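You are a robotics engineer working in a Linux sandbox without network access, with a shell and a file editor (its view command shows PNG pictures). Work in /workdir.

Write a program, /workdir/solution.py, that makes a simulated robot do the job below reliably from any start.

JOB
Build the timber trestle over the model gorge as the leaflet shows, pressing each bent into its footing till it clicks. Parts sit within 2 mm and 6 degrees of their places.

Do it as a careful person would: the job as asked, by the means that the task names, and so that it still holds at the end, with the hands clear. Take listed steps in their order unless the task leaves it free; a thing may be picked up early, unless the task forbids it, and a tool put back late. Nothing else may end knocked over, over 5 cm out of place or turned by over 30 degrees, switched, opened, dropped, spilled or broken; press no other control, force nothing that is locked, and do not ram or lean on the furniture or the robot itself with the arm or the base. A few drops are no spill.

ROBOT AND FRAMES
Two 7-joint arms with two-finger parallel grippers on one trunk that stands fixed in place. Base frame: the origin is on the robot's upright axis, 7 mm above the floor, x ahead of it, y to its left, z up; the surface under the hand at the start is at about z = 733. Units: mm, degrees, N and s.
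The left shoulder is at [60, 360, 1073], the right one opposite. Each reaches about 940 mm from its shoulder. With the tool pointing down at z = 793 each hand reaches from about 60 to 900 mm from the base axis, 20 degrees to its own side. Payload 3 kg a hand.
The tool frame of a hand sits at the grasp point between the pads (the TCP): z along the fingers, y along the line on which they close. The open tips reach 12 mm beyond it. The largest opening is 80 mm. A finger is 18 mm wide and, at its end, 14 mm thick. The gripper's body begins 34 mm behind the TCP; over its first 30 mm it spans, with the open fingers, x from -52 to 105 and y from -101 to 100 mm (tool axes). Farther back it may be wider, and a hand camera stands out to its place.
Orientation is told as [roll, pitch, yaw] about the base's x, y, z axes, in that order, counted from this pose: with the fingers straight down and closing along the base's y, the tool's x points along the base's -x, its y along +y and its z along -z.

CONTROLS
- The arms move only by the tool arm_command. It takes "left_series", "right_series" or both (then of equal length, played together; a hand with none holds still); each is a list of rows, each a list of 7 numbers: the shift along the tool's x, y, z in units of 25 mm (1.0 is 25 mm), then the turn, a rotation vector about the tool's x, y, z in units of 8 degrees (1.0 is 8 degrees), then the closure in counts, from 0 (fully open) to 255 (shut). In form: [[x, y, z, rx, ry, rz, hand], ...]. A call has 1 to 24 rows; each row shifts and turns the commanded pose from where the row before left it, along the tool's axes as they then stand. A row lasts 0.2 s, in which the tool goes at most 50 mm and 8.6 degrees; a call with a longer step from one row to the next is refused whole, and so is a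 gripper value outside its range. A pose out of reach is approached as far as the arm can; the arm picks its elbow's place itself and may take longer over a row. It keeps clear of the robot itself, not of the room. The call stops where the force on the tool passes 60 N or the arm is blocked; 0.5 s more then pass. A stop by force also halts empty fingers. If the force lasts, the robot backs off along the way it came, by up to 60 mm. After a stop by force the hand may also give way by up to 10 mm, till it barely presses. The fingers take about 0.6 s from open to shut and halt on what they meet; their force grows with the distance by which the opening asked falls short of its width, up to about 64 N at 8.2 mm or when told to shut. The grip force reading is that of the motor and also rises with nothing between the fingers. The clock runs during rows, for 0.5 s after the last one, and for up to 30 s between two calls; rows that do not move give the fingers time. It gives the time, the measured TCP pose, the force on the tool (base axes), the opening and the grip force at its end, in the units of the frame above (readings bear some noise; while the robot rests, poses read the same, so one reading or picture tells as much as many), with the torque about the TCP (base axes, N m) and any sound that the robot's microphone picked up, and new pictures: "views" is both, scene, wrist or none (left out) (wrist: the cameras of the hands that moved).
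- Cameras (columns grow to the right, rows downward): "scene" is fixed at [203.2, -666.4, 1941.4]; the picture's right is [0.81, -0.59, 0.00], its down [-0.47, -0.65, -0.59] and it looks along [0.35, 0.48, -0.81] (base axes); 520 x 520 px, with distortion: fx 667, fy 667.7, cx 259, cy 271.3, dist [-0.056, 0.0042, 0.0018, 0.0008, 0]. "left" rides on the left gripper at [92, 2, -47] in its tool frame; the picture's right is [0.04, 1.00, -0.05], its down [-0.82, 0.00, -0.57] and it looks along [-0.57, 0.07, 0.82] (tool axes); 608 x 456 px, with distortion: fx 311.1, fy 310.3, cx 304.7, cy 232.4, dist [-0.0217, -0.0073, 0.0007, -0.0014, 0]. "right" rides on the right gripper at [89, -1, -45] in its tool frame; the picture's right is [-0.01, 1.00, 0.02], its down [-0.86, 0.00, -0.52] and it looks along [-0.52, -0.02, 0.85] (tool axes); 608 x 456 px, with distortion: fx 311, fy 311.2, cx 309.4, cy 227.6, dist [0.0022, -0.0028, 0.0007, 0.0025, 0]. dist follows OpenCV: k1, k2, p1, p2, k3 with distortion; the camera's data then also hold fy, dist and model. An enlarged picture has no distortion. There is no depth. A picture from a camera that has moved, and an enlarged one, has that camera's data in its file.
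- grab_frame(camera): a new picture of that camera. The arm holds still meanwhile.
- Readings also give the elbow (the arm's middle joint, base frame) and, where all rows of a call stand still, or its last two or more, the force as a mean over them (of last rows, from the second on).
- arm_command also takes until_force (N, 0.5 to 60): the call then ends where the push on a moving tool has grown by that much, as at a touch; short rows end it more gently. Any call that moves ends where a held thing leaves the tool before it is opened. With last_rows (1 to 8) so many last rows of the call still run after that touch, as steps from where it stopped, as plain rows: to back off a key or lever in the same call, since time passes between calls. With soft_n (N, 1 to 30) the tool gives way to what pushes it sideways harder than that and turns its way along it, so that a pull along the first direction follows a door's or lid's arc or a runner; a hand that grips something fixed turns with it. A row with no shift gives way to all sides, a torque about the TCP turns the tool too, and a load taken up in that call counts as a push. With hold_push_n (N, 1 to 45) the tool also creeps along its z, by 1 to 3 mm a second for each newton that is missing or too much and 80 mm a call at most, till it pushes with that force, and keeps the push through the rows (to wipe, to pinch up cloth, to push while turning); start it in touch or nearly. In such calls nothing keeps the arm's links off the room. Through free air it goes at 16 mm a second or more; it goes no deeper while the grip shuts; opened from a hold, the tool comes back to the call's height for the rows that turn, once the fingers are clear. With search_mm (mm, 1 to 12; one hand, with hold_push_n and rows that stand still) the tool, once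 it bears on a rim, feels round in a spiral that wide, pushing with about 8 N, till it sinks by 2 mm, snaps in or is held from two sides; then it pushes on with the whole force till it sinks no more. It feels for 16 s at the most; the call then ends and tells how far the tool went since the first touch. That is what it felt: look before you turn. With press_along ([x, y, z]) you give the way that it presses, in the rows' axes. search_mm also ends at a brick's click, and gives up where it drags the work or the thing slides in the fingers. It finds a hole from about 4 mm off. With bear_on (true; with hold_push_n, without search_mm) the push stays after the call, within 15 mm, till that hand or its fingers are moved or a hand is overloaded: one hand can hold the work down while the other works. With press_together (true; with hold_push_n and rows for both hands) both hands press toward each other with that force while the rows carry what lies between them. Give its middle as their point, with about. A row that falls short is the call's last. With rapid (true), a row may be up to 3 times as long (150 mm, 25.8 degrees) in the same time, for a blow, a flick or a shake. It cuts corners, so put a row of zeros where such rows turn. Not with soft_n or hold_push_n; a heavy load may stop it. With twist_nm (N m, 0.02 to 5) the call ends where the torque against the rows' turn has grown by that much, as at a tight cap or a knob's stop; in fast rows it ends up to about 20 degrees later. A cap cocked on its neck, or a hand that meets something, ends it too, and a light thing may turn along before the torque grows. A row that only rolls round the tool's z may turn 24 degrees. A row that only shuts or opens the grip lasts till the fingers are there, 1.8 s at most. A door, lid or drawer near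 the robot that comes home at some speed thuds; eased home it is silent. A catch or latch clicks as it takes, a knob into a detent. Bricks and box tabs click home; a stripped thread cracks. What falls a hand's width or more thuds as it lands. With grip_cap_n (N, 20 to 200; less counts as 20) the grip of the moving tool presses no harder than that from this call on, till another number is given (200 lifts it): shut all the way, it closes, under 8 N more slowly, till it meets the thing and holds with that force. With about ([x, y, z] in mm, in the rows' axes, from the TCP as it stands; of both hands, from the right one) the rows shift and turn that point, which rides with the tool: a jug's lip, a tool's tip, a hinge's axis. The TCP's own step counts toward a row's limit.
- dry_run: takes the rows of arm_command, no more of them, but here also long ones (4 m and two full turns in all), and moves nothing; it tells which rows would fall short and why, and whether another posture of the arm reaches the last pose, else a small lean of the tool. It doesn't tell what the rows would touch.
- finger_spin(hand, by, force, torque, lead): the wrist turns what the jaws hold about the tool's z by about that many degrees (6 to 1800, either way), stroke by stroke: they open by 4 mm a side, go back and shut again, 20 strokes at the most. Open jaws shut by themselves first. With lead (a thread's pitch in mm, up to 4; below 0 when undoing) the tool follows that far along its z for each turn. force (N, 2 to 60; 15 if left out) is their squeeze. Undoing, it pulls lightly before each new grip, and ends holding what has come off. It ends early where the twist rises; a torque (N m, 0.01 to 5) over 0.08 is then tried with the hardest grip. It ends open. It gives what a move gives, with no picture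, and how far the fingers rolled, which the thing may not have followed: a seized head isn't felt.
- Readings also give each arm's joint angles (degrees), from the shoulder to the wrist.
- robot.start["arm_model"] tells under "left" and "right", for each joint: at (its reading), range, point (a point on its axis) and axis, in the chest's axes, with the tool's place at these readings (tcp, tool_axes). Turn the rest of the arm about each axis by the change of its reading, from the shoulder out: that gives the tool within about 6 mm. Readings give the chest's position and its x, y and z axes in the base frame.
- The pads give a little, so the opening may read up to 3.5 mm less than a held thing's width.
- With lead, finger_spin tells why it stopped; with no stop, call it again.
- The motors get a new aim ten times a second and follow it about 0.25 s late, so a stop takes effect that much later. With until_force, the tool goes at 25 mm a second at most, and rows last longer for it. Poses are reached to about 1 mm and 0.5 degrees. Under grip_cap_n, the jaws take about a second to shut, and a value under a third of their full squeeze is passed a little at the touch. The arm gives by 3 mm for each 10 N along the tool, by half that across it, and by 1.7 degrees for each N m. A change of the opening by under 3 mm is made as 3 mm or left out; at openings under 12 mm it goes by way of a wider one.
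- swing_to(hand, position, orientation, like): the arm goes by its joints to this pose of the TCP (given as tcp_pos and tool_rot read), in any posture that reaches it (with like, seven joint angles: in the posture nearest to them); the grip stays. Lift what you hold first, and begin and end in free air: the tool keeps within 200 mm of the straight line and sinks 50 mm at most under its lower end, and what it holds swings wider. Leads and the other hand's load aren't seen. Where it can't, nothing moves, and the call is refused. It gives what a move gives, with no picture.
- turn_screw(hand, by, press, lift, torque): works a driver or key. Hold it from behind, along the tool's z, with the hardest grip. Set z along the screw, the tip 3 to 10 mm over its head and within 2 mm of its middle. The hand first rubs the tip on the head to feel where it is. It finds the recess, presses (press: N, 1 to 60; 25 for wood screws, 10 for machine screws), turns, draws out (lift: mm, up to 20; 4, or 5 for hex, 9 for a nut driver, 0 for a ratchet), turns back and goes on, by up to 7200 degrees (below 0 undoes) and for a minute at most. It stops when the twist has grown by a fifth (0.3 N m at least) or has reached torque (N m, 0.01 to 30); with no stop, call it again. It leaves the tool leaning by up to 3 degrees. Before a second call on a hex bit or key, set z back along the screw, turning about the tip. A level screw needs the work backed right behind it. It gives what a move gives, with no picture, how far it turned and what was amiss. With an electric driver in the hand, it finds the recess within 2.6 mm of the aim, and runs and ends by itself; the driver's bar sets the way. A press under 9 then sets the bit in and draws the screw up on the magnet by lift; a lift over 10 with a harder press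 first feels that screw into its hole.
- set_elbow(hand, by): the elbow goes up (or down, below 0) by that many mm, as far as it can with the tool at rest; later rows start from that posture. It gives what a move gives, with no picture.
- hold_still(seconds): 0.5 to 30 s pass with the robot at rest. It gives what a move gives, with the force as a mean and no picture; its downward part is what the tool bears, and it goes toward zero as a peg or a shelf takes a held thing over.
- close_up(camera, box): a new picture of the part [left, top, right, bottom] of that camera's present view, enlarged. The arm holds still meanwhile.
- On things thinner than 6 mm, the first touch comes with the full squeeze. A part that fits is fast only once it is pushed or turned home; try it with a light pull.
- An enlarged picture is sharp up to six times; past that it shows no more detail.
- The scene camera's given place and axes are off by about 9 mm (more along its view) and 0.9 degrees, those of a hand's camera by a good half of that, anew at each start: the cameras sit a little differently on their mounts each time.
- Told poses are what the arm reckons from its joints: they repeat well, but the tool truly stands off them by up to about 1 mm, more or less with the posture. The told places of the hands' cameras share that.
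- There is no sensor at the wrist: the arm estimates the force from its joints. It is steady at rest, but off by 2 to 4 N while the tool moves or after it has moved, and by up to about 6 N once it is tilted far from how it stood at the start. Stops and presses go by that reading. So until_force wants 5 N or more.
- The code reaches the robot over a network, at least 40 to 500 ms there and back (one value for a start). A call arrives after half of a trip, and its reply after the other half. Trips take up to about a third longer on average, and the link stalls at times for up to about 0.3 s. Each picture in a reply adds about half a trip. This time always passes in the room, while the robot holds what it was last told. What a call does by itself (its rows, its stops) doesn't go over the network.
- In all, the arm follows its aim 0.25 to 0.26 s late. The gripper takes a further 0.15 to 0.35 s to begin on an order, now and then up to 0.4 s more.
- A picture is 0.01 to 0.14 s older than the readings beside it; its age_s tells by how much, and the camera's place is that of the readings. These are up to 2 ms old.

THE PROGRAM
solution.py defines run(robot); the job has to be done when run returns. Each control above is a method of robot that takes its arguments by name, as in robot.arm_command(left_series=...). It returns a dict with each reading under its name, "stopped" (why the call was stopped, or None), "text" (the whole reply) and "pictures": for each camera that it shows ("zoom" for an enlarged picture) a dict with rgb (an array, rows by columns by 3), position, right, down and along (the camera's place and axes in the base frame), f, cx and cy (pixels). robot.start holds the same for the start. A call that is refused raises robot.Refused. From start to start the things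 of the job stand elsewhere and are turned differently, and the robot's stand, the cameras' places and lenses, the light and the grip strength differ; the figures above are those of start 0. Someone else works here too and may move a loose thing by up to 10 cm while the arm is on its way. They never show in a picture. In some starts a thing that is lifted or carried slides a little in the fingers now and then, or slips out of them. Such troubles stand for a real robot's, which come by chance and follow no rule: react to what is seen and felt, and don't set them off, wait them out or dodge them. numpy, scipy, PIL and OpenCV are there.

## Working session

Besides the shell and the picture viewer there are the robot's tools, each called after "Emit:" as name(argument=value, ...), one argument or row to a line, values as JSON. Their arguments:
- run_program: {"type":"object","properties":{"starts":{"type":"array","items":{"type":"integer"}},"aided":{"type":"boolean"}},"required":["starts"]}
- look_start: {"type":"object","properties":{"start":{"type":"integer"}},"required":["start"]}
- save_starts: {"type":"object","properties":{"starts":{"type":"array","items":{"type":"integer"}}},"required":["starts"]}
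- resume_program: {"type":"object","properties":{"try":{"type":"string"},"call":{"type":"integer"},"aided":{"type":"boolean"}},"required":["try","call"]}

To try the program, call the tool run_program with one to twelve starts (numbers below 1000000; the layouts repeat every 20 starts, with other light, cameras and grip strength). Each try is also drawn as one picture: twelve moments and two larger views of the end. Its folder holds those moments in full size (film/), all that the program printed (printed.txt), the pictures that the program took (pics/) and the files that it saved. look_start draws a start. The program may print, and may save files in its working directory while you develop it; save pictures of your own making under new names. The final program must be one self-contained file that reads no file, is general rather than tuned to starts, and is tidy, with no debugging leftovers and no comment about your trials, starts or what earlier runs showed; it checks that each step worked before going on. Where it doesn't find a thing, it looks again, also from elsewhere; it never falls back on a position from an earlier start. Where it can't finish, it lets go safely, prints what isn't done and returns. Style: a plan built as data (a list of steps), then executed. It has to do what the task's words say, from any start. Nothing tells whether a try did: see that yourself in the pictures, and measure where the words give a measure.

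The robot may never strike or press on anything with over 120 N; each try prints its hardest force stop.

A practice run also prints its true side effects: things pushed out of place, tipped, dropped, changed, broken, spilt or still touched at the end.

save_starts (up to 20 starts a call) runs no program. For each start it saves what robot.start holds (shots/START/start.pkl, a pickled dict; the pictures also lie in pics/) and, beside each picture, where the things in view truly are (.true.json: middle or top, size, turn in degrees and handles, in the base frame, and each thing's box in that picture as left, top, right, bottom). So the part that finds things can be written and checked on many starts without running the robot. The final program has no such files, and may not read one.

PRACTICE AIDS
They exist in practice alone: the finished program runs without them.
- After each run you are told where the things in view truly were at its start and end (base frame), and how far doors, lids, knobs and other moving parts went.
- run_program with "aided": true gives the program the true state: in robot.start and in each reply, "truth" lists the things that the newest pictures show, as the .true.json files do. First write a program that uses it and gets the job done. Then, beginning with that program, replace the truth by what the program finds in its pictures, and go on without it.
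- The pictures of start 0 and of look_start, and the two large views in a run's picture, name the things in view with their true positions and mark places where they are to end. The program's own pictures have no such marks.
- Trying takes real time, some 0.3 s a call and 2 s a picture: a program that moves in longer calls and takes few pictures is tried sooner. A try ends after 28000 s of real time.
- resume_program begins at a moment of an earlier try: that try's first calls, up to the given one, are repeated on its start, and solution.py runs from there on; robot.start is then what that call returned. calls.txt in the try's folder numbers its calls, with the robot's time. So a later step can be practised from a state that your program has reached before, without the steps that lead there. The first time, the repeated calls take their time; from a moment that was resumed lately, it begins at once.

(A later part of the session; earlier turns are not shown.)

```bash
cd /workdir && wc -l src/*.py dev/*.py && ls runs | tail -20
```

```text
   169 src/10_geom.py
   167 src/20_kit.py
   336 src/30_vision.py
   211 src/40_arm.py
   239 src/50_site.py
   173 src/60_grasp.py
   315 src/70_survey.py
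   297 src/80_build.py
    26 dev/e1.py
    26 dev/e2.py
    28 dev/e3.py
    25 dev/e4.py
    26 dev/e5.py
    22 dev/e6.py
    19 dev/lay.py
    25 dev/mg.py
    34 dev/mp.py
    11 dev/ov.py
     8 dev/p0.py
    54 dev/rec.py
     9 dev/sub.py
    10 dev/t1.py
    21 dev/t10.py
    20 dev/t11.py
    22 dev/t12.py
    11 dev/t13.py
    11 dev/t14.py
    14 dev/t15.py
    15 dev/t16.py
    10 dev/t17.py
     8 dev/t18.py
    49 dev/t19.py
    14 dev/t2.py
    21 dev/t3.py
    22 dev/t4.py
     2 dev/t5.py
     2 dev/t6.py
    16 dev/t7.py
    35 dev/t8.py
    16 dev/t9.py
    80 dev/tools.py
    51 dev/xlib.py
  2670 total
010_start48
010_start49
011_start50
011_start51
011_start52
011_start53
011_start54
011_start55
011_start57
011_start58
011_start59
012_start2
013_start0
013_start2
013_start5
013_start7
014_start0
015_start0
016_start0
017_start0
```

```bash
cd /workdir && cat src/80_build.py
```

```text
# ---------------------------------------------------------------- building

# Shifts with which a part is offered to its place, one after the other.
OFFERS = ((0, 0), (0, 0), (0, 0), (0.7, 0), (-0.7, 0), (0, 0.7), (0, -0.7))


class Builder(Surveyor):
    """Takes the parts and builds them in."""

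    def __init__(self, robot):
        super().__init__(robot)
        self.plan, self.failed_takes = [], []
        self.held = None

    # Taking, carrying and setting down

    def first_possible(self, grasps):
        """The cheapest of the grasps that the arm can go through with. Those like a failed one cost more."""
        for grasp in grasps:
            grasp.price += sum(20 * np.all(np.less(gap(grasp.take, take), (3, 12))) for take in self.failed_takes)
        for grasp in sorted(grasps, key=lambda grasp: grasp.price):
            above = shift(z=100) @ grasp.take
            self.make_room(grasp.arm)
            if grasp.arm.can_follow(above, grasp.take, above, shift(z=40) @ grasp.put, shift(z=-8) @ grasp.put):
                say('  GRASP', grasp.part.kind.name, grasp.arm.name, round(grasp.price), 'rough' * grasp.rough, 'from', grasp.part.middle.round(), round(lean(grasp.part.at)), grasp.arm.attitude(grasp.take).round(), grasp.arm.attitude(grasp.put).round(), round(grasp.width), round(grasp.opening - grasp.width), 'to', grasp.goal[:3, 3].round(), round(lean(grasp.goal)))
                return grasp
            say('     dry run failed', round(grasp.price))
        return None

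    def look_again(self, grasp):
        """From just above a part, check that it is still there and refine its pose."""
        arm, part, kind, covers = grasp.arm, grasp.part, grasp.part.kind, self.site.covers(grasp.part)
        arm.set_opening(FULL_OPENING)
        for rise in (50, 100, 160):
            self.travel(arm, shift(z=rise) @ grasp.take)
            view = arm.shoot(part.corners, 12)
            if view.sees(apply(part.at, kind.core), covers).mean() > 0.2:
                turn = np.degrees(1 / kind.shape.radius)
                at, fit = fit_pose(kind.shape, [view], part.at, (1, 1, 0.3, 0.2 * turn, 0.2 * turn, turn),
                                   (2.5, 1.5, 1, 0.6), covers, tries=3)
                say('   pregrasp', rise, fit.values[:6], round(fit.score, 2))
                if fit.score < 0.45:
                    part.doubt = FAR
                    raise Setback("it is no longer where it was")
                part.at = at
                return

    def pick(self, grasp):
        arm = grasp.arm
        grasp.part.sure = False
        self.look_again(grasp)
        take = grasp.take
        way = unit((0, 0, 1) - take[2, 1] * take[:3, 1])
        arm.set_opening(grasp.opening)
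        arm.settle(pose(22 * way) @ take)
        self.failed_takes.append(take)
        if not arm.go(pose(20 * way) @ take, take, step=4, rest=1, until_force=9):
            arm.go(pose(50 * way) @ arm.aim)
            raise Setback("the fingers met something")
        arm.move_fingers(0)
        say('   closed', apply(inverse(take), arm.at[:3, 3]), arm.opening, round(grasp.width, 1), arm.force)
        grasp.first_hold = grasp.hold = grasp.hold @ pose(apply(inverse(take), arm.at[:3, 3]) * (1, 0, 1))
        if not grasp.holds() or not arm.go(shift(z=14) @ arm.aim, step=4, until_force=18):
            arm.move_fingers(max(grasp.opening, arm.opening + 2 * RELEASE_GAP))
            arm.go(pose(50 * way) @ arm.aim, step=15)
            raise Setback("it did not come up with the fingers")
        self.failed_takes.pop()
        self.held = grasp
        self.check_hold()

    def check_hold(self):
        """Keeps track of the carried part; if it is gone, it will be looked for below the hand."""
        grasp = self.held
        grasp.part.at = grasp.arm.at @ inverse(grasp.hold)
        if grasp.arm.stopped:
            grasp.arm.move_fingers(0)
        if not grasp.holds():
            grasp.part.doubt = FAR
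            raise Setback("it slipped in the fingers")

    def carry(self, rise):
        """Bring the part over its goal, with room to spare in case it turns in the fingers."""
        grasp, part = self.held, self.held.part
        load = apply(inverse(grasp.hold), part.kind.skin)
        load = np.concatenate([apply(turned(y=angle), load) for angle in (-6, 6)])
        for _ in range(3):
            arrived = self.travel(grasp.arm, shift(z=rise + part.kind.shape.radius / 10) @ grasp.put, load, part)
            self.check_hold()
            if arrived:
                return
        raise Setback("the way was blocked")

    def release(self):
        grasp, arm = self.held, self.held.arm
        self.held, grasp.part.at = None, arm.at @ inverse(grasp.hold)
        arm.move_fingers(max(grasp.width, arm.opening) + 2 * RELEASE_GAP)
        arm.follow([shift(z=rise) @ arm.aim for rise in (3, 8, 14, 22, 34, 50)])

    def set_down(self):
        """Put the part on the table."""
        grasp = self.held
        self.carry(12)
        grasp.arm.settle(shift(z=10) @ grasp.put)
        grasp.arm.lower(grasp.put, 6)
        say('   set down', grasp.arm.at[:3, 3] - grasp.put[:3, 3], grasp.arm.opening)
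        self.release()
        grasp.part.askew = False

    def let_go(self):
        """Lower whatever the hand still has onto a free spot, however it hangs in the fingers."""
        grasp = self.held
        if grasp is None or grasp.arm.opening < 1.5:
            self.held = None
            return
        arm, relief = grasp.arm, self.site.relief(grasp.part)
        tools = [(price, goal @ grasp.hold) for price, goal in resting_goals(self.site, relief, grasp.part)]
        tools = [(price + arm.effort(tool) + crowding(self.site, relief, arm, tool, [(0, grasp.width)])[0], tool)
                 for price, tool in tools]
        load = apply(inverse(grasp.hold), grasp.part.kind.skin)
        upright = tool_pose(free_spot(self.site, relief, grasp.part.kind) + (0, 0, max(FINGER_TIP, load[:, 2].max())))
        _, tool = min([*tools, (DEAREST, upright)], key=lambda option: option[0])
        self.travel(arm, shift(z=30) @ tool, load + (0, 0, 15), grasp.part)
        arm.lower(tool, 6)
        self.release()
        grasp.part.doubt = NEAR

    # Building in

    def see_hold(self):
        """Measure where the part in the fingers is against the gorge, and so how it is held."""
        self.check_hold()
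        grasp, arm, part, kind = self.held, self.held.arm, self.held.part, self.held.part.kind
        views = self.views_under(arm, part)
        turn = np.degrees(1 / min(kind.shape.radius, 50))
        at, fit = fit_pose(kind.shape, views, arm.at @ inverse(grasp.first_hold), (1.5, 0.7, 1.5, 0.6 * turn, 2 * turn, 0.6 * turn),
                           (3, 2, 1.2, 0.7, 0.5), self.site.covers(part), 30,
                           [arm.at @ inverse(grasp.hold) @ mimic for mimic in kind.mimics], arm.at @ shift(z=PAD_MIDDLE))
        say('   in hand', fit.values[:6], np.round(fit.scores, 2), fit.counts, 'off', at[:3, 3] - grasp.goal[:3, 3], spin_of(at @ inverse(grasp.goal)))
        if fit.score < 0.35:
            raise Setback("it cannot be made out in the fingers")
        part.at, grasp.hold = at, inverse(at) @ arm.at

    def line_up(self, height):
        """Bring the part to a height over its goal, as the cameras see the two."""
        grasp, arm = self.held, self.held.arm
        for _ in range(4):
            before = grasp.put
            self.see_hold()
            if np.all(np.less(gap(shift(z=height) @ grasp.put, arm.at), (1.5, 1))) and gap(before, grasp.put)[0] < 0.6:
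                return
            room, _ = crowding(self.site, self.site.relief(grasp.part), arm, shift(z=1.5) @ grasp.put, [(0, grasp.width + 2)])
            if arm.effort(grasp.put, 718) + room == np.inf:
                raise Setback("it has slid too far in the fingers")
            if gap(grasp.put, arm.at)[1] > 4:
                self.carry(height + 6)
            else:
                arm.settle(shift(z=height) @ grasp.put)

    def seat(self, step):
        """Lower the part until it has gone into its place, and let go of it."""
        grasp, arm, depth = self.held, self.held.arm, step.depth * self.site.scale
        self.carry(depth + 8)
        clicks = len(self.clicks)
        for offer in OFFERS:
            self.line_up(depth + 2)
            target = shift(*offer) @ grasp.put
            arm.lower(target, 6)
            say('   touch', arm.at[:3, 3] - target[:3, 3], spin_of(arm.at @ inverse(target)), arm.force, len(self.clicks) - clicks)
            if depth - 2.2 < arm.at[2, 3] - target[2, 3] < depth + 1:
                arm.lower(target, 11)
                say('   again', arm.at[:3, 3] - target[:3, 3], spin_of(arm.at @ inverse(target)), arm.force, len(self.clicks) - clicks)
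            if step.clicks and len(self.clicks) > clicks:
                break
            self.see_hold()
            if np.all(np.less(grasp.part.misfit(grasp.goal, 30), (1.3, depth - 1.3))):
                break
            arm.go(shift(z=depth + 3) @ arm.aim, step=2)
            arm.settle(shift(z=depth + 2) @ grasp.put)
        else:
            raise Setback("it does not go in")
        self.release()

    def press_home(self, grasp):
        """Press on the top of a bent with the shut fingers, held straight down."""
        top = apply(grasp.goal, (0, 0, grasp.part.kind.shape.high[2] + FINGER_TIP))
        options = [(arm, tool_pose(top, heading(grasp.goal) + yaw)) for arm in self.arms for yaw in (0, 180)]
        arm, tool = min(options, key=lambda one: one[0].effort(one[1]) + 8 * (one[0] is not grasp.arm) + gap(one[1], one[0].aim)[1] / 30)
        arm.set_opening(0)
        self.travel(arm, shift(z=12) @ tool)
        arm.settle(shift(z=4) @ tool)
        arm.press(tool)
        arm.go(shift(z=45) @ arm.aim, step=12)
        return arm

    def check_place(self, part, goal, arm):
        """Look from two sides whether a part under that hand sits in its place."""
        turn = np.degrees(1 / part.kind.shape.radius)
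        arm.move_fingers(FULL_OPENING)
        part.at, part.fit = fit_pose(part.kind.shape, self.views_under(arm, part), goal, (1, 1, 1, turn, turn, turn),
                                     (2.5, 1.5, 0.8, 0.5), self.site.covers(part), 8, [goal @ T for T in part.kind.mimics])
        part.askew = True
        say('   CHECK', part.fit.values[:6], np.round(part.fit.scores, 2), np.round(part.misfit(goal), 2))
        if part.fit.score < 0.4 or np.any(np.greater([*part.misfit(goal), gap(part.at, goal)[1]], (1.5, 1.5, 5))):
            raise Setback("it does not sit right")

    # The actions of the plan. Each returns whether its step is done.

    def clear(self, step):
        """Move the loose parts of a kind to a free spot, if the trestle would later keep the hands from them."""
        site, kind = self.site, self.site.kinds[step.part]
        fits = [other for other in self.plan if other.action == "fit"]
        standing = [Part(site.kinds[other.part], site.place(other)) for other in fits[:fits.index(replace(step, action="fit"))]]

        def near(part):
            return min(np.linalg.norm((part.middle - other.middle)[:2]) for other in standing) < 150

        if not site.lacks(kind) and all(part.fit.score > 0.6 and not near(part) for part in site.loose(kind)):
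            return True
        for part in filter(near, self.locate(kind, kind.count)):
            later = min((grasp.price for grasp in plan_moves(site, self.arms, part, site.place(step), standing)), default=DEAREST)
            if grasp := self.first_possible(plan_detours(site, site.relief(part), self.arms, part, later - 10)):
                self.pick(grasp)
                self.set_down()
                return False
        return True

    def fit(self, step):
        """Take a part of the right kind and build it in; if need be, first put it where it is easier to take."""
        site, goal = self.site, self.site.place(step)
        parts = self.locate(site.kinds[step.part])
        grasp = self.first_possible([grasp for part in parts for grasp in plan_moves(site, self.arms, part, goal)])
        if not grasp:
            for part in parts:
                part.sure = False
            raise Setback("no hand can take it")
        self.pick(grasp)
        if gap(grasp.goal, goal)[0] > 1:
            self.set_down()
            return False
        clicks = len(self.clicks)
        self.seat(step)
        for _ in range(2):
            if step.clicks and len(self.clicks) == clicks:
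                self.press_home(grasp)
        if not step.clicks:
            self.check_place(grasp.part, grasp.goal, grasp.arm)
        elif len(self.clicks) == clicks:
            grasp.part.askew = True
            raise Setback("it did not click")
        grasp.part.at, grasp.part.built = grasp.goal, True
        return True

    def check(self, step):
        """Look whether a part still sits in its place, and fit it anew if not."""
        goal = self.site.place(step)
        part = next((part for part in self.site.parts if part.built and gap(part.at, goal)[0] < 1), None)
        if part is None:
            return self.fit(step)
        tool = tool_pose(goal[:3, 3] + (0, 0, 80), heading(goal), -8)
        arm = min(self.arms, key=lambda arm: arm.effort(tool))
        self.travel(arm, tool)
        place, part.built = part.at, False
        self.check_place(part, place, arm)
        part.at, part.built = place, True
        return True

    def execute(self, step):
        say('STEP', step)
        for _ in range(12):
            try:
                if getattr(self, step.action)(step):
                    return
            except Setback as setback:
                print(f"Setback ({step}): {setback}.")
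                self.let_go()
                self.follow_board()
        raise Failure(f"it was not possible to {step}")

    def build(self):
        self.find_gorge()
        say('gorge', self.site.at[:3, 3], heading(self.site.at), self.site.scale, [round(s.weight ** .5, 2) for s in self.sightings])
        self.plan = make_plan(self.read_leaflet())
        self.site.find_clutter(self.survey())
        while self.plan:
            self.execute(self.plan[0])
            del self.plan[0]


def run(robot):
    builder = Builder(robot)
    try:
        builder.build()
        print("The trestle is built.")
    except (Failure, robot.Refused) as failure:
        print(f"Stopped: {failure}. Not done: {'; '.join(map(str, builder.plan)) or 'the whole trestle'}.")
        builder.let_go()
    builder.make_room()
```

```bash
cd /workdir && cat src/10_geom.py src/20_kit.py
```

```text
import itertools
from dataclasses import dataclass, replace
from functools import lru_cache

import cv2
import numpy as np
from scipy.optimize import least_squares
from scipy.spatial.transform import Rotation


# ---------------------------------------------------------------- poses (4 x 4, mm and degrees)

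def pose(at=(0, 0, 0), turn=None):
    T = np.eye(4)
    T[:3, 3] = at
    if turn is not None:
        T[:3, :3] = turn
    return T


def spin(vector):
    return cv2.Rodrigues(np.radians(np.asarray(vector, float)))[0]


def spin_of(R):
    return Rotation.from_matrix(R[:3, :3]).as_rotvec(degrees=True)


def shift(x=0.0, y=0.0, z=0.0):
    return pose((x, y, z))


def turned(x=0.0, y=0.0, z=0.0):
    return pose(turn=spin((x, y, z)))


def inverse(T):
    return pose(-T[:3, :3].T @ T[:3, 3], T[:3, :3].T)


def apply(T, points):
    return np.asarray(points, float) @ T[:3, :3].T + T[:3, 3]


def nudged(T, by):
    """T shifted by by[:3] and turned about its own origin by by[3:6], both in the parent's axes."""
    return pose(T[:3, 3] + by[:3], spin(by[3:6]) @ T[:3, :3])


def gap(A, B):
    """Distance and angle between two poses."""
    return np.linalg.norm(A[:3, 3] - B[:3, 3]), np.linalg.norm(spin_of(A[:3, :3].T @ B[:3, :3]))


def between(A, B, share):
    return nudged(A, share * np.r_[B[:3, 3] - A[:3, 3], spin_of(B[:3, :3] @ A[:3, :3].T)])


def unit(v):
    v = np.asarray(v, float)
    return v / np.maximum(np.linalg.norm(v, axis=-1, keepdims=True), 1e-9)


def heading(T):
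    return np.degrees(np.arctan2(T[1, 0], T[0, 0]))


def lean(T):
    """Angle between a pose's z axis and the upright."""
    return np.degrees(np.arccos(np.clip(T[2, 2], -1, 1)))


# ---------------------------------------------------------------- solids

def ring(x, y, z, at=(0, 0)):
    return np.array([(at[0] + a * x / 2, at[1] + b * y / 2, z) for a, b in ((-1, -1), (1, -1), (1, 1), (-1, 1))])


def block(x, y, low, high, at=(0, 0), taper=0.0):
    """A solid is a lower and an upper ring of corners. This one is x by y at its foot."""
    return np.array([ring(x, y, low, at), ring(x - 2 * taper, y - 2 * taper, high, at)])


def drum(lower, upper, low, high, sides=16):
    a = np.arange(sides) * 2 * np.pi / sides
    return np.array([np.c_[r * np.cos(a), r * np.sin(a), np.full(sides, z)] for r, z in ((lower, low), (upper, high))])


def faces(solid):
    """Outward planes (normal, offset) of a solid: its sides, then its foot and its top."""
    low, high = solid
    normals = unit(np.r_[np.cross(np.roll(low, -1, 0) - low, high - low),
                         [np.cross(low[1] - low[0], low[2] - low[1]), np.cross(high[1] - high[0], high[2] - high[1])]])
    points = np.r_[low, low[:1], high[:1]]
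    normals *= np.sign(((points - solid.mean((0, 1))) * normals).sum(1))[:, None]
    return np.c_[normals, -(normals * points).sum(1)]


def skin(solids, pitch):
    """Points all over the surfaces of solids."""
    points = []
    for low, high in solids:
        n = len(low)
        quads = [(low[i], low[(i + 1) % n], high[i], high[(i + 1) % n]) for i in range(n)]
        for a, b, c, d in quads + [end[[0, n // 4, 3 * n // 4, n // 2]] for end in (low, high)]:
            across, up = (int(np.linalg.norm(p - a) / pitch) + 2 for p in (b, c))
            points.append(np.linspace(np.linspace(a, b, across), np.linspace(c, d, across), up).reshape(-1, 3))
    return np.unique(np.concatenate(points).round(2), axis=0)


class Shape:
    """A union of convex solids, with points along the edges of the first `drawn` of them."""

    def __init__(self, solids, drawn=None, step=1.0):
        self.solids = solids
        planes = [faces(s) for s in solids]
        self.planes = np.concatenate(planes)
        self.firsts = np.cumsum([0] + [len(p) for p in planes[:-1]])
        self.corners = np.concatenate([s.reshape(-1, 3) for s in solids])
        self.low, self.high = self.corners.min(0), self.corners.max(0)
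        self.middle = (self.low + self.high) / 2
        self.radius = np.linalg.norm(self.corners - self.middle, axis=1).max()
        if drawn != 0:
            self._sample_edges(planes[:drawn], step)

    def _sample_edges(self, planes, step):
        rows, first = [], 0
        for plane in planes:
            n = len(plane) - 2
            for i in range(n):
                j = (i + 1) % n
                for a, b, other, smooth in ((i, j, n, 0), (n + i, n + j, n + 1, 0), (j, n + j, j, n > 4)):
                    count = int(np.clip(np.linalg.norm(self.corners[first + a] - self.corners[first + b]) / step, 1, 90))
                    rows += [(first + a, first + b, (k + 1) / (count + 1), smooth, *plane[i, :3], *plane[other, :3])
                             for k in range(count)]
            first += 2 * n
        rows = np.array(rows)
        a, b = self.corners[rows[:, 0].astype(int)], self.corners[rows[:, 1].astype(int)]
        points, one, two = a + rows[:, 2:3] * (b - a), rows[:, 4:7], rows[:, 7:10]
        keep = np.all([self.distance(points + 0.04 * p - 0.02 * q) > 0.004 for p, q in ((one, two), (two, one))], 0)
        self.samples = rows[keep, :3]
        self.lengths = np.linalg.norm(b - a, axis=1)[keep]
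        self.points, self.along, self.smooth = points[keep], unit(b - a)[keep], rows[keep, 3] > 0
        self.sides = np.array([one[keep], two[keep]])

    def distance(self, points):
        """A lower bound of the distance to the shape; negative inside it."""
        return np.maximum.reduceat(points @ self.planes[:, :3].T + self.planes[:, 3], self.firsts, 1).min(1)

    def hides(self, eye, points, grow=-0.03):
        """Which of the points cannot be seen from the eye."""
        hidden = np.linalg.norm(np.cross(unit(points - eye), self.middle - eye), axis=1) < self.radius + 2
        if hidden.any():
            start = np.float32(self.planes[:, :3] @ eye + self.planes[:, 3] - grow)
            rate = np.float32(points[hidden] - eye) @ np.float32(self.planes[:, :3].T)
            cut = -start / np.where(np.abs(rate) < 1e-6, 1e-6, rate)
            enter = np.maximum.reduceat(np.where(rate < -1e-6, cut, 0), self.firsts, 1)
            leave = np.minimum.reduceat(np.where(rate < -1e-6, 1, np.minimum(cut, 1)), self.firsts, 1)
            hidden[hidden] = (enter < leave).any(1)
        return hidden

    def edges_seen(self, eye, among=slice(None)):
        """Indices of the edge points that show from the eye."""
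        index = np.arange(len(self.points))[among]
        front = (self.sides[:, index] * unit(eye - self.points[index])).sum(2) > 0
        index = index[np.where(self.smooth[index], front[0] ^ front[1], front[0] | front[1])]
        return index[~self.hides(eye, self.points[index])]


# ---------------------------------------------------------------- the kit
# Sizes are those of the kit's drawing; one scale, measured on the gorge, applies to all of them.
# The gorge's frame lies under its middle on the board: x across it away from the robot, y along it.
# Every part's frame lies under its middle, and is parallel to the gorge's once the part is built in.

FOOTINGS = ((0, 56.5, 16.5), (50, 48.5, 30.5), (-50, 48.5, 30.5), (100, 40.5, 50.5), (-100, 40.5, 50.5))
TERRAIN = ((0, 8), (18, 8), (62, 22), (88, 36), (112, 42), (127, 65.9), (150, 65.9))
HOLDERS = (((-83, 196), 56.5), ((-83, 241), 40.5), ((-83, 286), 40.5), ((30, 241), 48.5), ((30, 286), 48.5))
GRASS = np.array([(x, side * y, z) for x in (-32, 32) for side in (-1, 1)
                  for y, z in ((30, 12), (75, 29), (118, 50), (140, 66))])
RIMS = np.array([(x, y + side * 5.7, top) for y, _, top in FOOTINGS for side in (-1, 1) for x in (-15, 0, 15)])
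BOARD_THICKNESS = 14.0
USUAL_SCALE = 0.955


def walls(x, y, wall_x, wall_y, low, high, at=(0, 0)):
    """Four walls round an opening of x by y."""
    return [solid for side in (-1, 1) for solid in (
        block(x + 2 * wall_x, wall_y, low, high, (at[0], at[1] + side * (y + wall_y) / 2)),
        block(wall_x, y, low, high, (at[0] + side * (x + wall_x) / 2, at[1])))]


def peg(x, y, low, high, at=(0, 0)):
    return [block(x, y, low, high - 1.5, at), block(x, y, high - 1.5, high, at, taper=1)]


def slab(outline, near, far):
    """A solid from four (x, z) corners, drawn out along y."""
    return np.array([[(x, y, z) for x, z in outline] for y in (near, far)], float)


def terrain_solids():
    return [slab([(side * a, 0), (side * b, 0), (side * b, zb), (side * a, za)], -42, 42)[..., [1, 0, 2]]
            for side in (-1, 1) for (a, za), (b, zb) in itertools.pairwise(TERRAIN)]


def footing_solids():
    return ([solid for y, length, top in FOOTINGS for solid in walls(length, 7.5, 3.85, 3.85, 1, top, (0, y))]
            + [solid for y in (-139, 139) for solid in peg(22, 8, 66.2, 70.5, (0, y))])


@lru_cache(None)
def gorge_shape(scale):
    """The gorge, with the edges of its footings and end pegs."""
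    floors = [block(length, 7.5, 1, top - 4.5, (0, y)) for y, length, top in FOOTINGS]
    drawn = footing_solids()
    return Shape([scale * solid for solid in drawn + terrain_solids() + floors], len(drawn), 0.7)


def holder_solids():
    return [walls(length, 7.5, 3.85, 3.85, -2, 5.8, at) for at, length in HOLDERS]


def fixture_solids():
    """The board, the gorge's corner brackets and the bents' holders."""
    return [block(260, 640, -BOARD_THICKNESS, 0, (-22, 0)),
            *[block(29, 29, 0, 8, (x, y)) for x in (-35, 35) for y in (-144, 144)], *itertools.chain(*holder_solids())]


# The leaflet's frame lies at the middle of its lower edge. On the sheet, x runs up and y to the left.
SHEET = turned(y=-60)
PLAN_VIEW = SHEET @ shift(43.6, -95.6)
PLAN_SCALE = 175 / 300
SHEET_FOOT = 4.3


def leaflet_shape(scale):
    """The sheet and, on it, the drawing of the trestle from above."""
    return Shape([scale * apply(SHEET, block(286.4, 400, -0.3, 0, (143.2, 0))),
                  scale * apply(PLAN_VIEW, PLAN_SCALE * block(84, 300, 0, 0.2))], step=3)


def bent_solids(sill, height, cap):
    foot, under = sill / 2 - 3, height - 5
    solids = [block(sill, 7, 0, 6), block(cap, 8, under, height)]
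    solids += [np.array([ring(3.8, 3.8, 6, (k * foot, 0)), ring(3.8, 3.8, under, (k * 12, 0))])
               for k in (-1, -1 / 3, 1 / 3, 1)]
    pegs = [(5.2, -29), (5.2, 29)] if cap > sill else [(18, 0)]
    solids += [solid for length, x in pegs for solid in peg(length, 5.2, height, height + 3.5, (x, 0))]
    storeys = np.linspace((foot, 7), (12, under - 1), 3 if height > 50 else 2)
    braces = [[(-a, za - 1.3), (b, zb - 1.3), (b, zb + 1.3), (-a, za + 1.3)]
              for (a, za), (b, zb) in [*itertools.pairwise(storeys), *zip(storeys[1:-1], storeys[1:-1])]]
    return solids + [slab(brace, 1.9, 2.8) * (side, side, 1) for brace in braces for side in (-1, 1)]


@dataclass
class Grip:
    """Two opposite faces or corners of a part: the point between them, the axis across them and their distance."""
    point: np.ndarray
    axis: np.ndarray
    width: float
    cost: float
    corners: bool = False


class Kind:
    """One sort of part.

    rests: turns that lay it on its other faces; core: points that show its colour; raised: the height of the stand
    that it comes on; period: the pitch at which its looks repeat along its length.
    """

    def __init__(self, name, count, scale, solids, hull, grips, rests, core, colour,
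                 symmetry=2, raised=0.0, period=0.0, sketch=None, drawn=None):
        self.name, self.count, self.colour, self.raised = name, count, colour, scale * raised
        self.shape = Shape([scale * s for s in solids], drawn, 0.7)
        self.sketch = Shape([scale * s for s in sketch or solids])
        self.hull = Shape([scale * s for s in hull], drawn=0)
        self.skin = skin(self.hull.solids, 5)
        self.core = scale * np.array(core, float)
        self.grips = [Grip(scale * np.array(p, float), unit(a), scale * w, *more) for p, a, w, *more in grips]
        self.twins = [turned(z=360 * k / symmetry) for k in range(symmetry)]
        self.mimics = [shift(y=scale * period * k) for k in ((0, -1, 1, -2, 2) if period else (0,))]
        self.rests = [self.grounded(turned(*turn)) for turn in [(0, 0, 0), *rests]]

    def grounded(self, turn):
        """The pose with that turn in which the part's middle is over the origin and its lowest point at z = 0."""
        x, y, _ = apply(turn, self.shape.middle)
        return shift(-x, -y, -apply(turn, self.shape.corners)[:, 2].min()) @ turn


def make_kinds(scale):
    X, Y, Z = np.eye(3)
    kinds = []
    for name, count, sill, height, cap in (
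            ("tall bent", 1, 56, 72, 34), ("medium bent", 2, 48, 58, 76), ("short bent", 2, 40, 38, 34)):
        solids = bent_solids(sill, height, cap)
        kinds.append(Kind(
            name, count, scale, solids,
            hull=[np.array([ring(sill + 2, 7, 0), ring(29, 7, height)]), block(cap, 8, height - 5, height + 3.5)],
            grips=[*[((x, 0, height - 2.5), Y, 8, abs(x) / 2) for x in (0, -7, 7)],
                   ((0, 0, height - 2.5), X, cap, 15), ((0, 0, 3), X, sill, 20)],
            rests=[(90, 0, 0)], sketch=solids[:6], drawn=6, colour="dark timber",
            core=[*[k * s[0].mean(0) + (1 - k) * s[1].mean(0) for s in solids[2:6] for k in (0.25, 0.75)],
                  *[(k * (length - 6), 0, z) for length, z in ((sill, 3), (cap, height - 2)) for k in (-0.5, -0.3, 0.3, 0.5)]]))
    kinds.append(Kind(
        "abutment", 2, scale, [*walls(22.6, 8.6, 9.95, 5.95, 0, 5), block(42.5, 20.5, 5, 17.9)],
        hull=[block(42.5, 20.5, 0, 18)],
        grips=[*[((x, 0, z), Y, 20, abs(x) / 3 + (z - 10) / 2) for x in (0, -14, 14) for z in (10, 15)],
               *[((0, 0, z), X, 42, z / 2 - 4) for z in (10, 15)], *[((x, 0, 9), Z, 18, 2 + abs(x) / 3) for x in (0, -14, 14)],
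               *[((0, 0, 13), (42, k * y, 0), 47, 25, True) for k in (-1, 1) for y in (12, 20, 28)],
               *[((0, y, 9), (42, 0, k * z), 46, 25, True) for k in (-1, 1) for y in (-5, 5) for z in (11, 18, 26, 33)]],
        rests=[(90, 0, 0), (180, 0, 0), (0, 90, 0)], sketch=[block(42.5, 20.5, 0, 18)], colour="stone",
        core=[(x, y, z) for x in (-16, 16) for y in (-5, 5) for z in (5, 13)]))
    kinds.append(Kind(
        "stringer", 3, scale, [*walls(8.8, 88, 8.6, 5.4, 0, 9), block(8.8, 20, 0, 9), block(7, 7, 9, 11.9, taper=0.9)],
        hull=[block(26, 99, 0, 9), block(7, 7, 9, 12)],
        grips=[*[((0, y, 7), X, 26, abs(y) / 3) for y in (0, -25, 25)], ((0, 25, 4.5), Z, 9, 10)],
        rests=[(0, 90, 0), (90, 0, 0), (176.5, 0, 0)], colour="light timber",
        core=[(x, y, 6) for x in (-8.5, 8.5) for y in (-42, -21, 0, 21, 42)]))
    kinds.append(Kind(
        "track", 1, scale,
        [block(33, 299, 0, 4), *[block(1.1, 299, 6.2, 8.2, (x, 0)) for x in (-8.8, 8.8)],
         *[block(31, 3.6, 4, 6.2, (0, y)) for y in (-146.25, 146.25)], block(31, 283.1, 4, 6.2)],
        hull=[block(33, 299, 0, 8.3)],
        grips=[((0, y, 4), X, 33, abs(y) / 3) for y in (0, -22, 22, -70, 70, -115, 115, -140, 140)],
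        rests=[(0, 180, 0)], raised=8, period=6.5, drawn=5, sketch=[block(32, 299, 0, 6)], colour="sleepers",
        core=[(x, side * y, 5) for side in (-1, 1) for x in (-4, 4) for y in (40, 110, 140, 146)]))
    kinds.append(Kind(
        "platform", 2, scale, [block(18, 18, 0, 5), drum(5.4, 6.3, 5, 8.3), drum(6.3, 6.3, 8.3, 15), drum(6.3, 5.5, 15, 19)],
        hull=[block(18, 18, 0, 5), drum(6.3, 6.3, 5, 19, 8)],
        grips=[*[((0, 0, 13), axis, 12.4, cost) for axis, cost in ((X, 0), (Y, 0), (X + Y, 2), (X - Y, 2))],
               *[(k * other + 2.5 * Z, axis, 18, 8) for axis, other in ((X, Y), (Y, X)) for k in (-5, 0, 5)]],
        rests=[(104, 0, 0), (180, 0, 0)], colour="red", core=[(0, 0, 12), (0, 0, 15), (0, 0, 17)], symmetry=4))
    return {kind.name: kind for kind in kinds}
```

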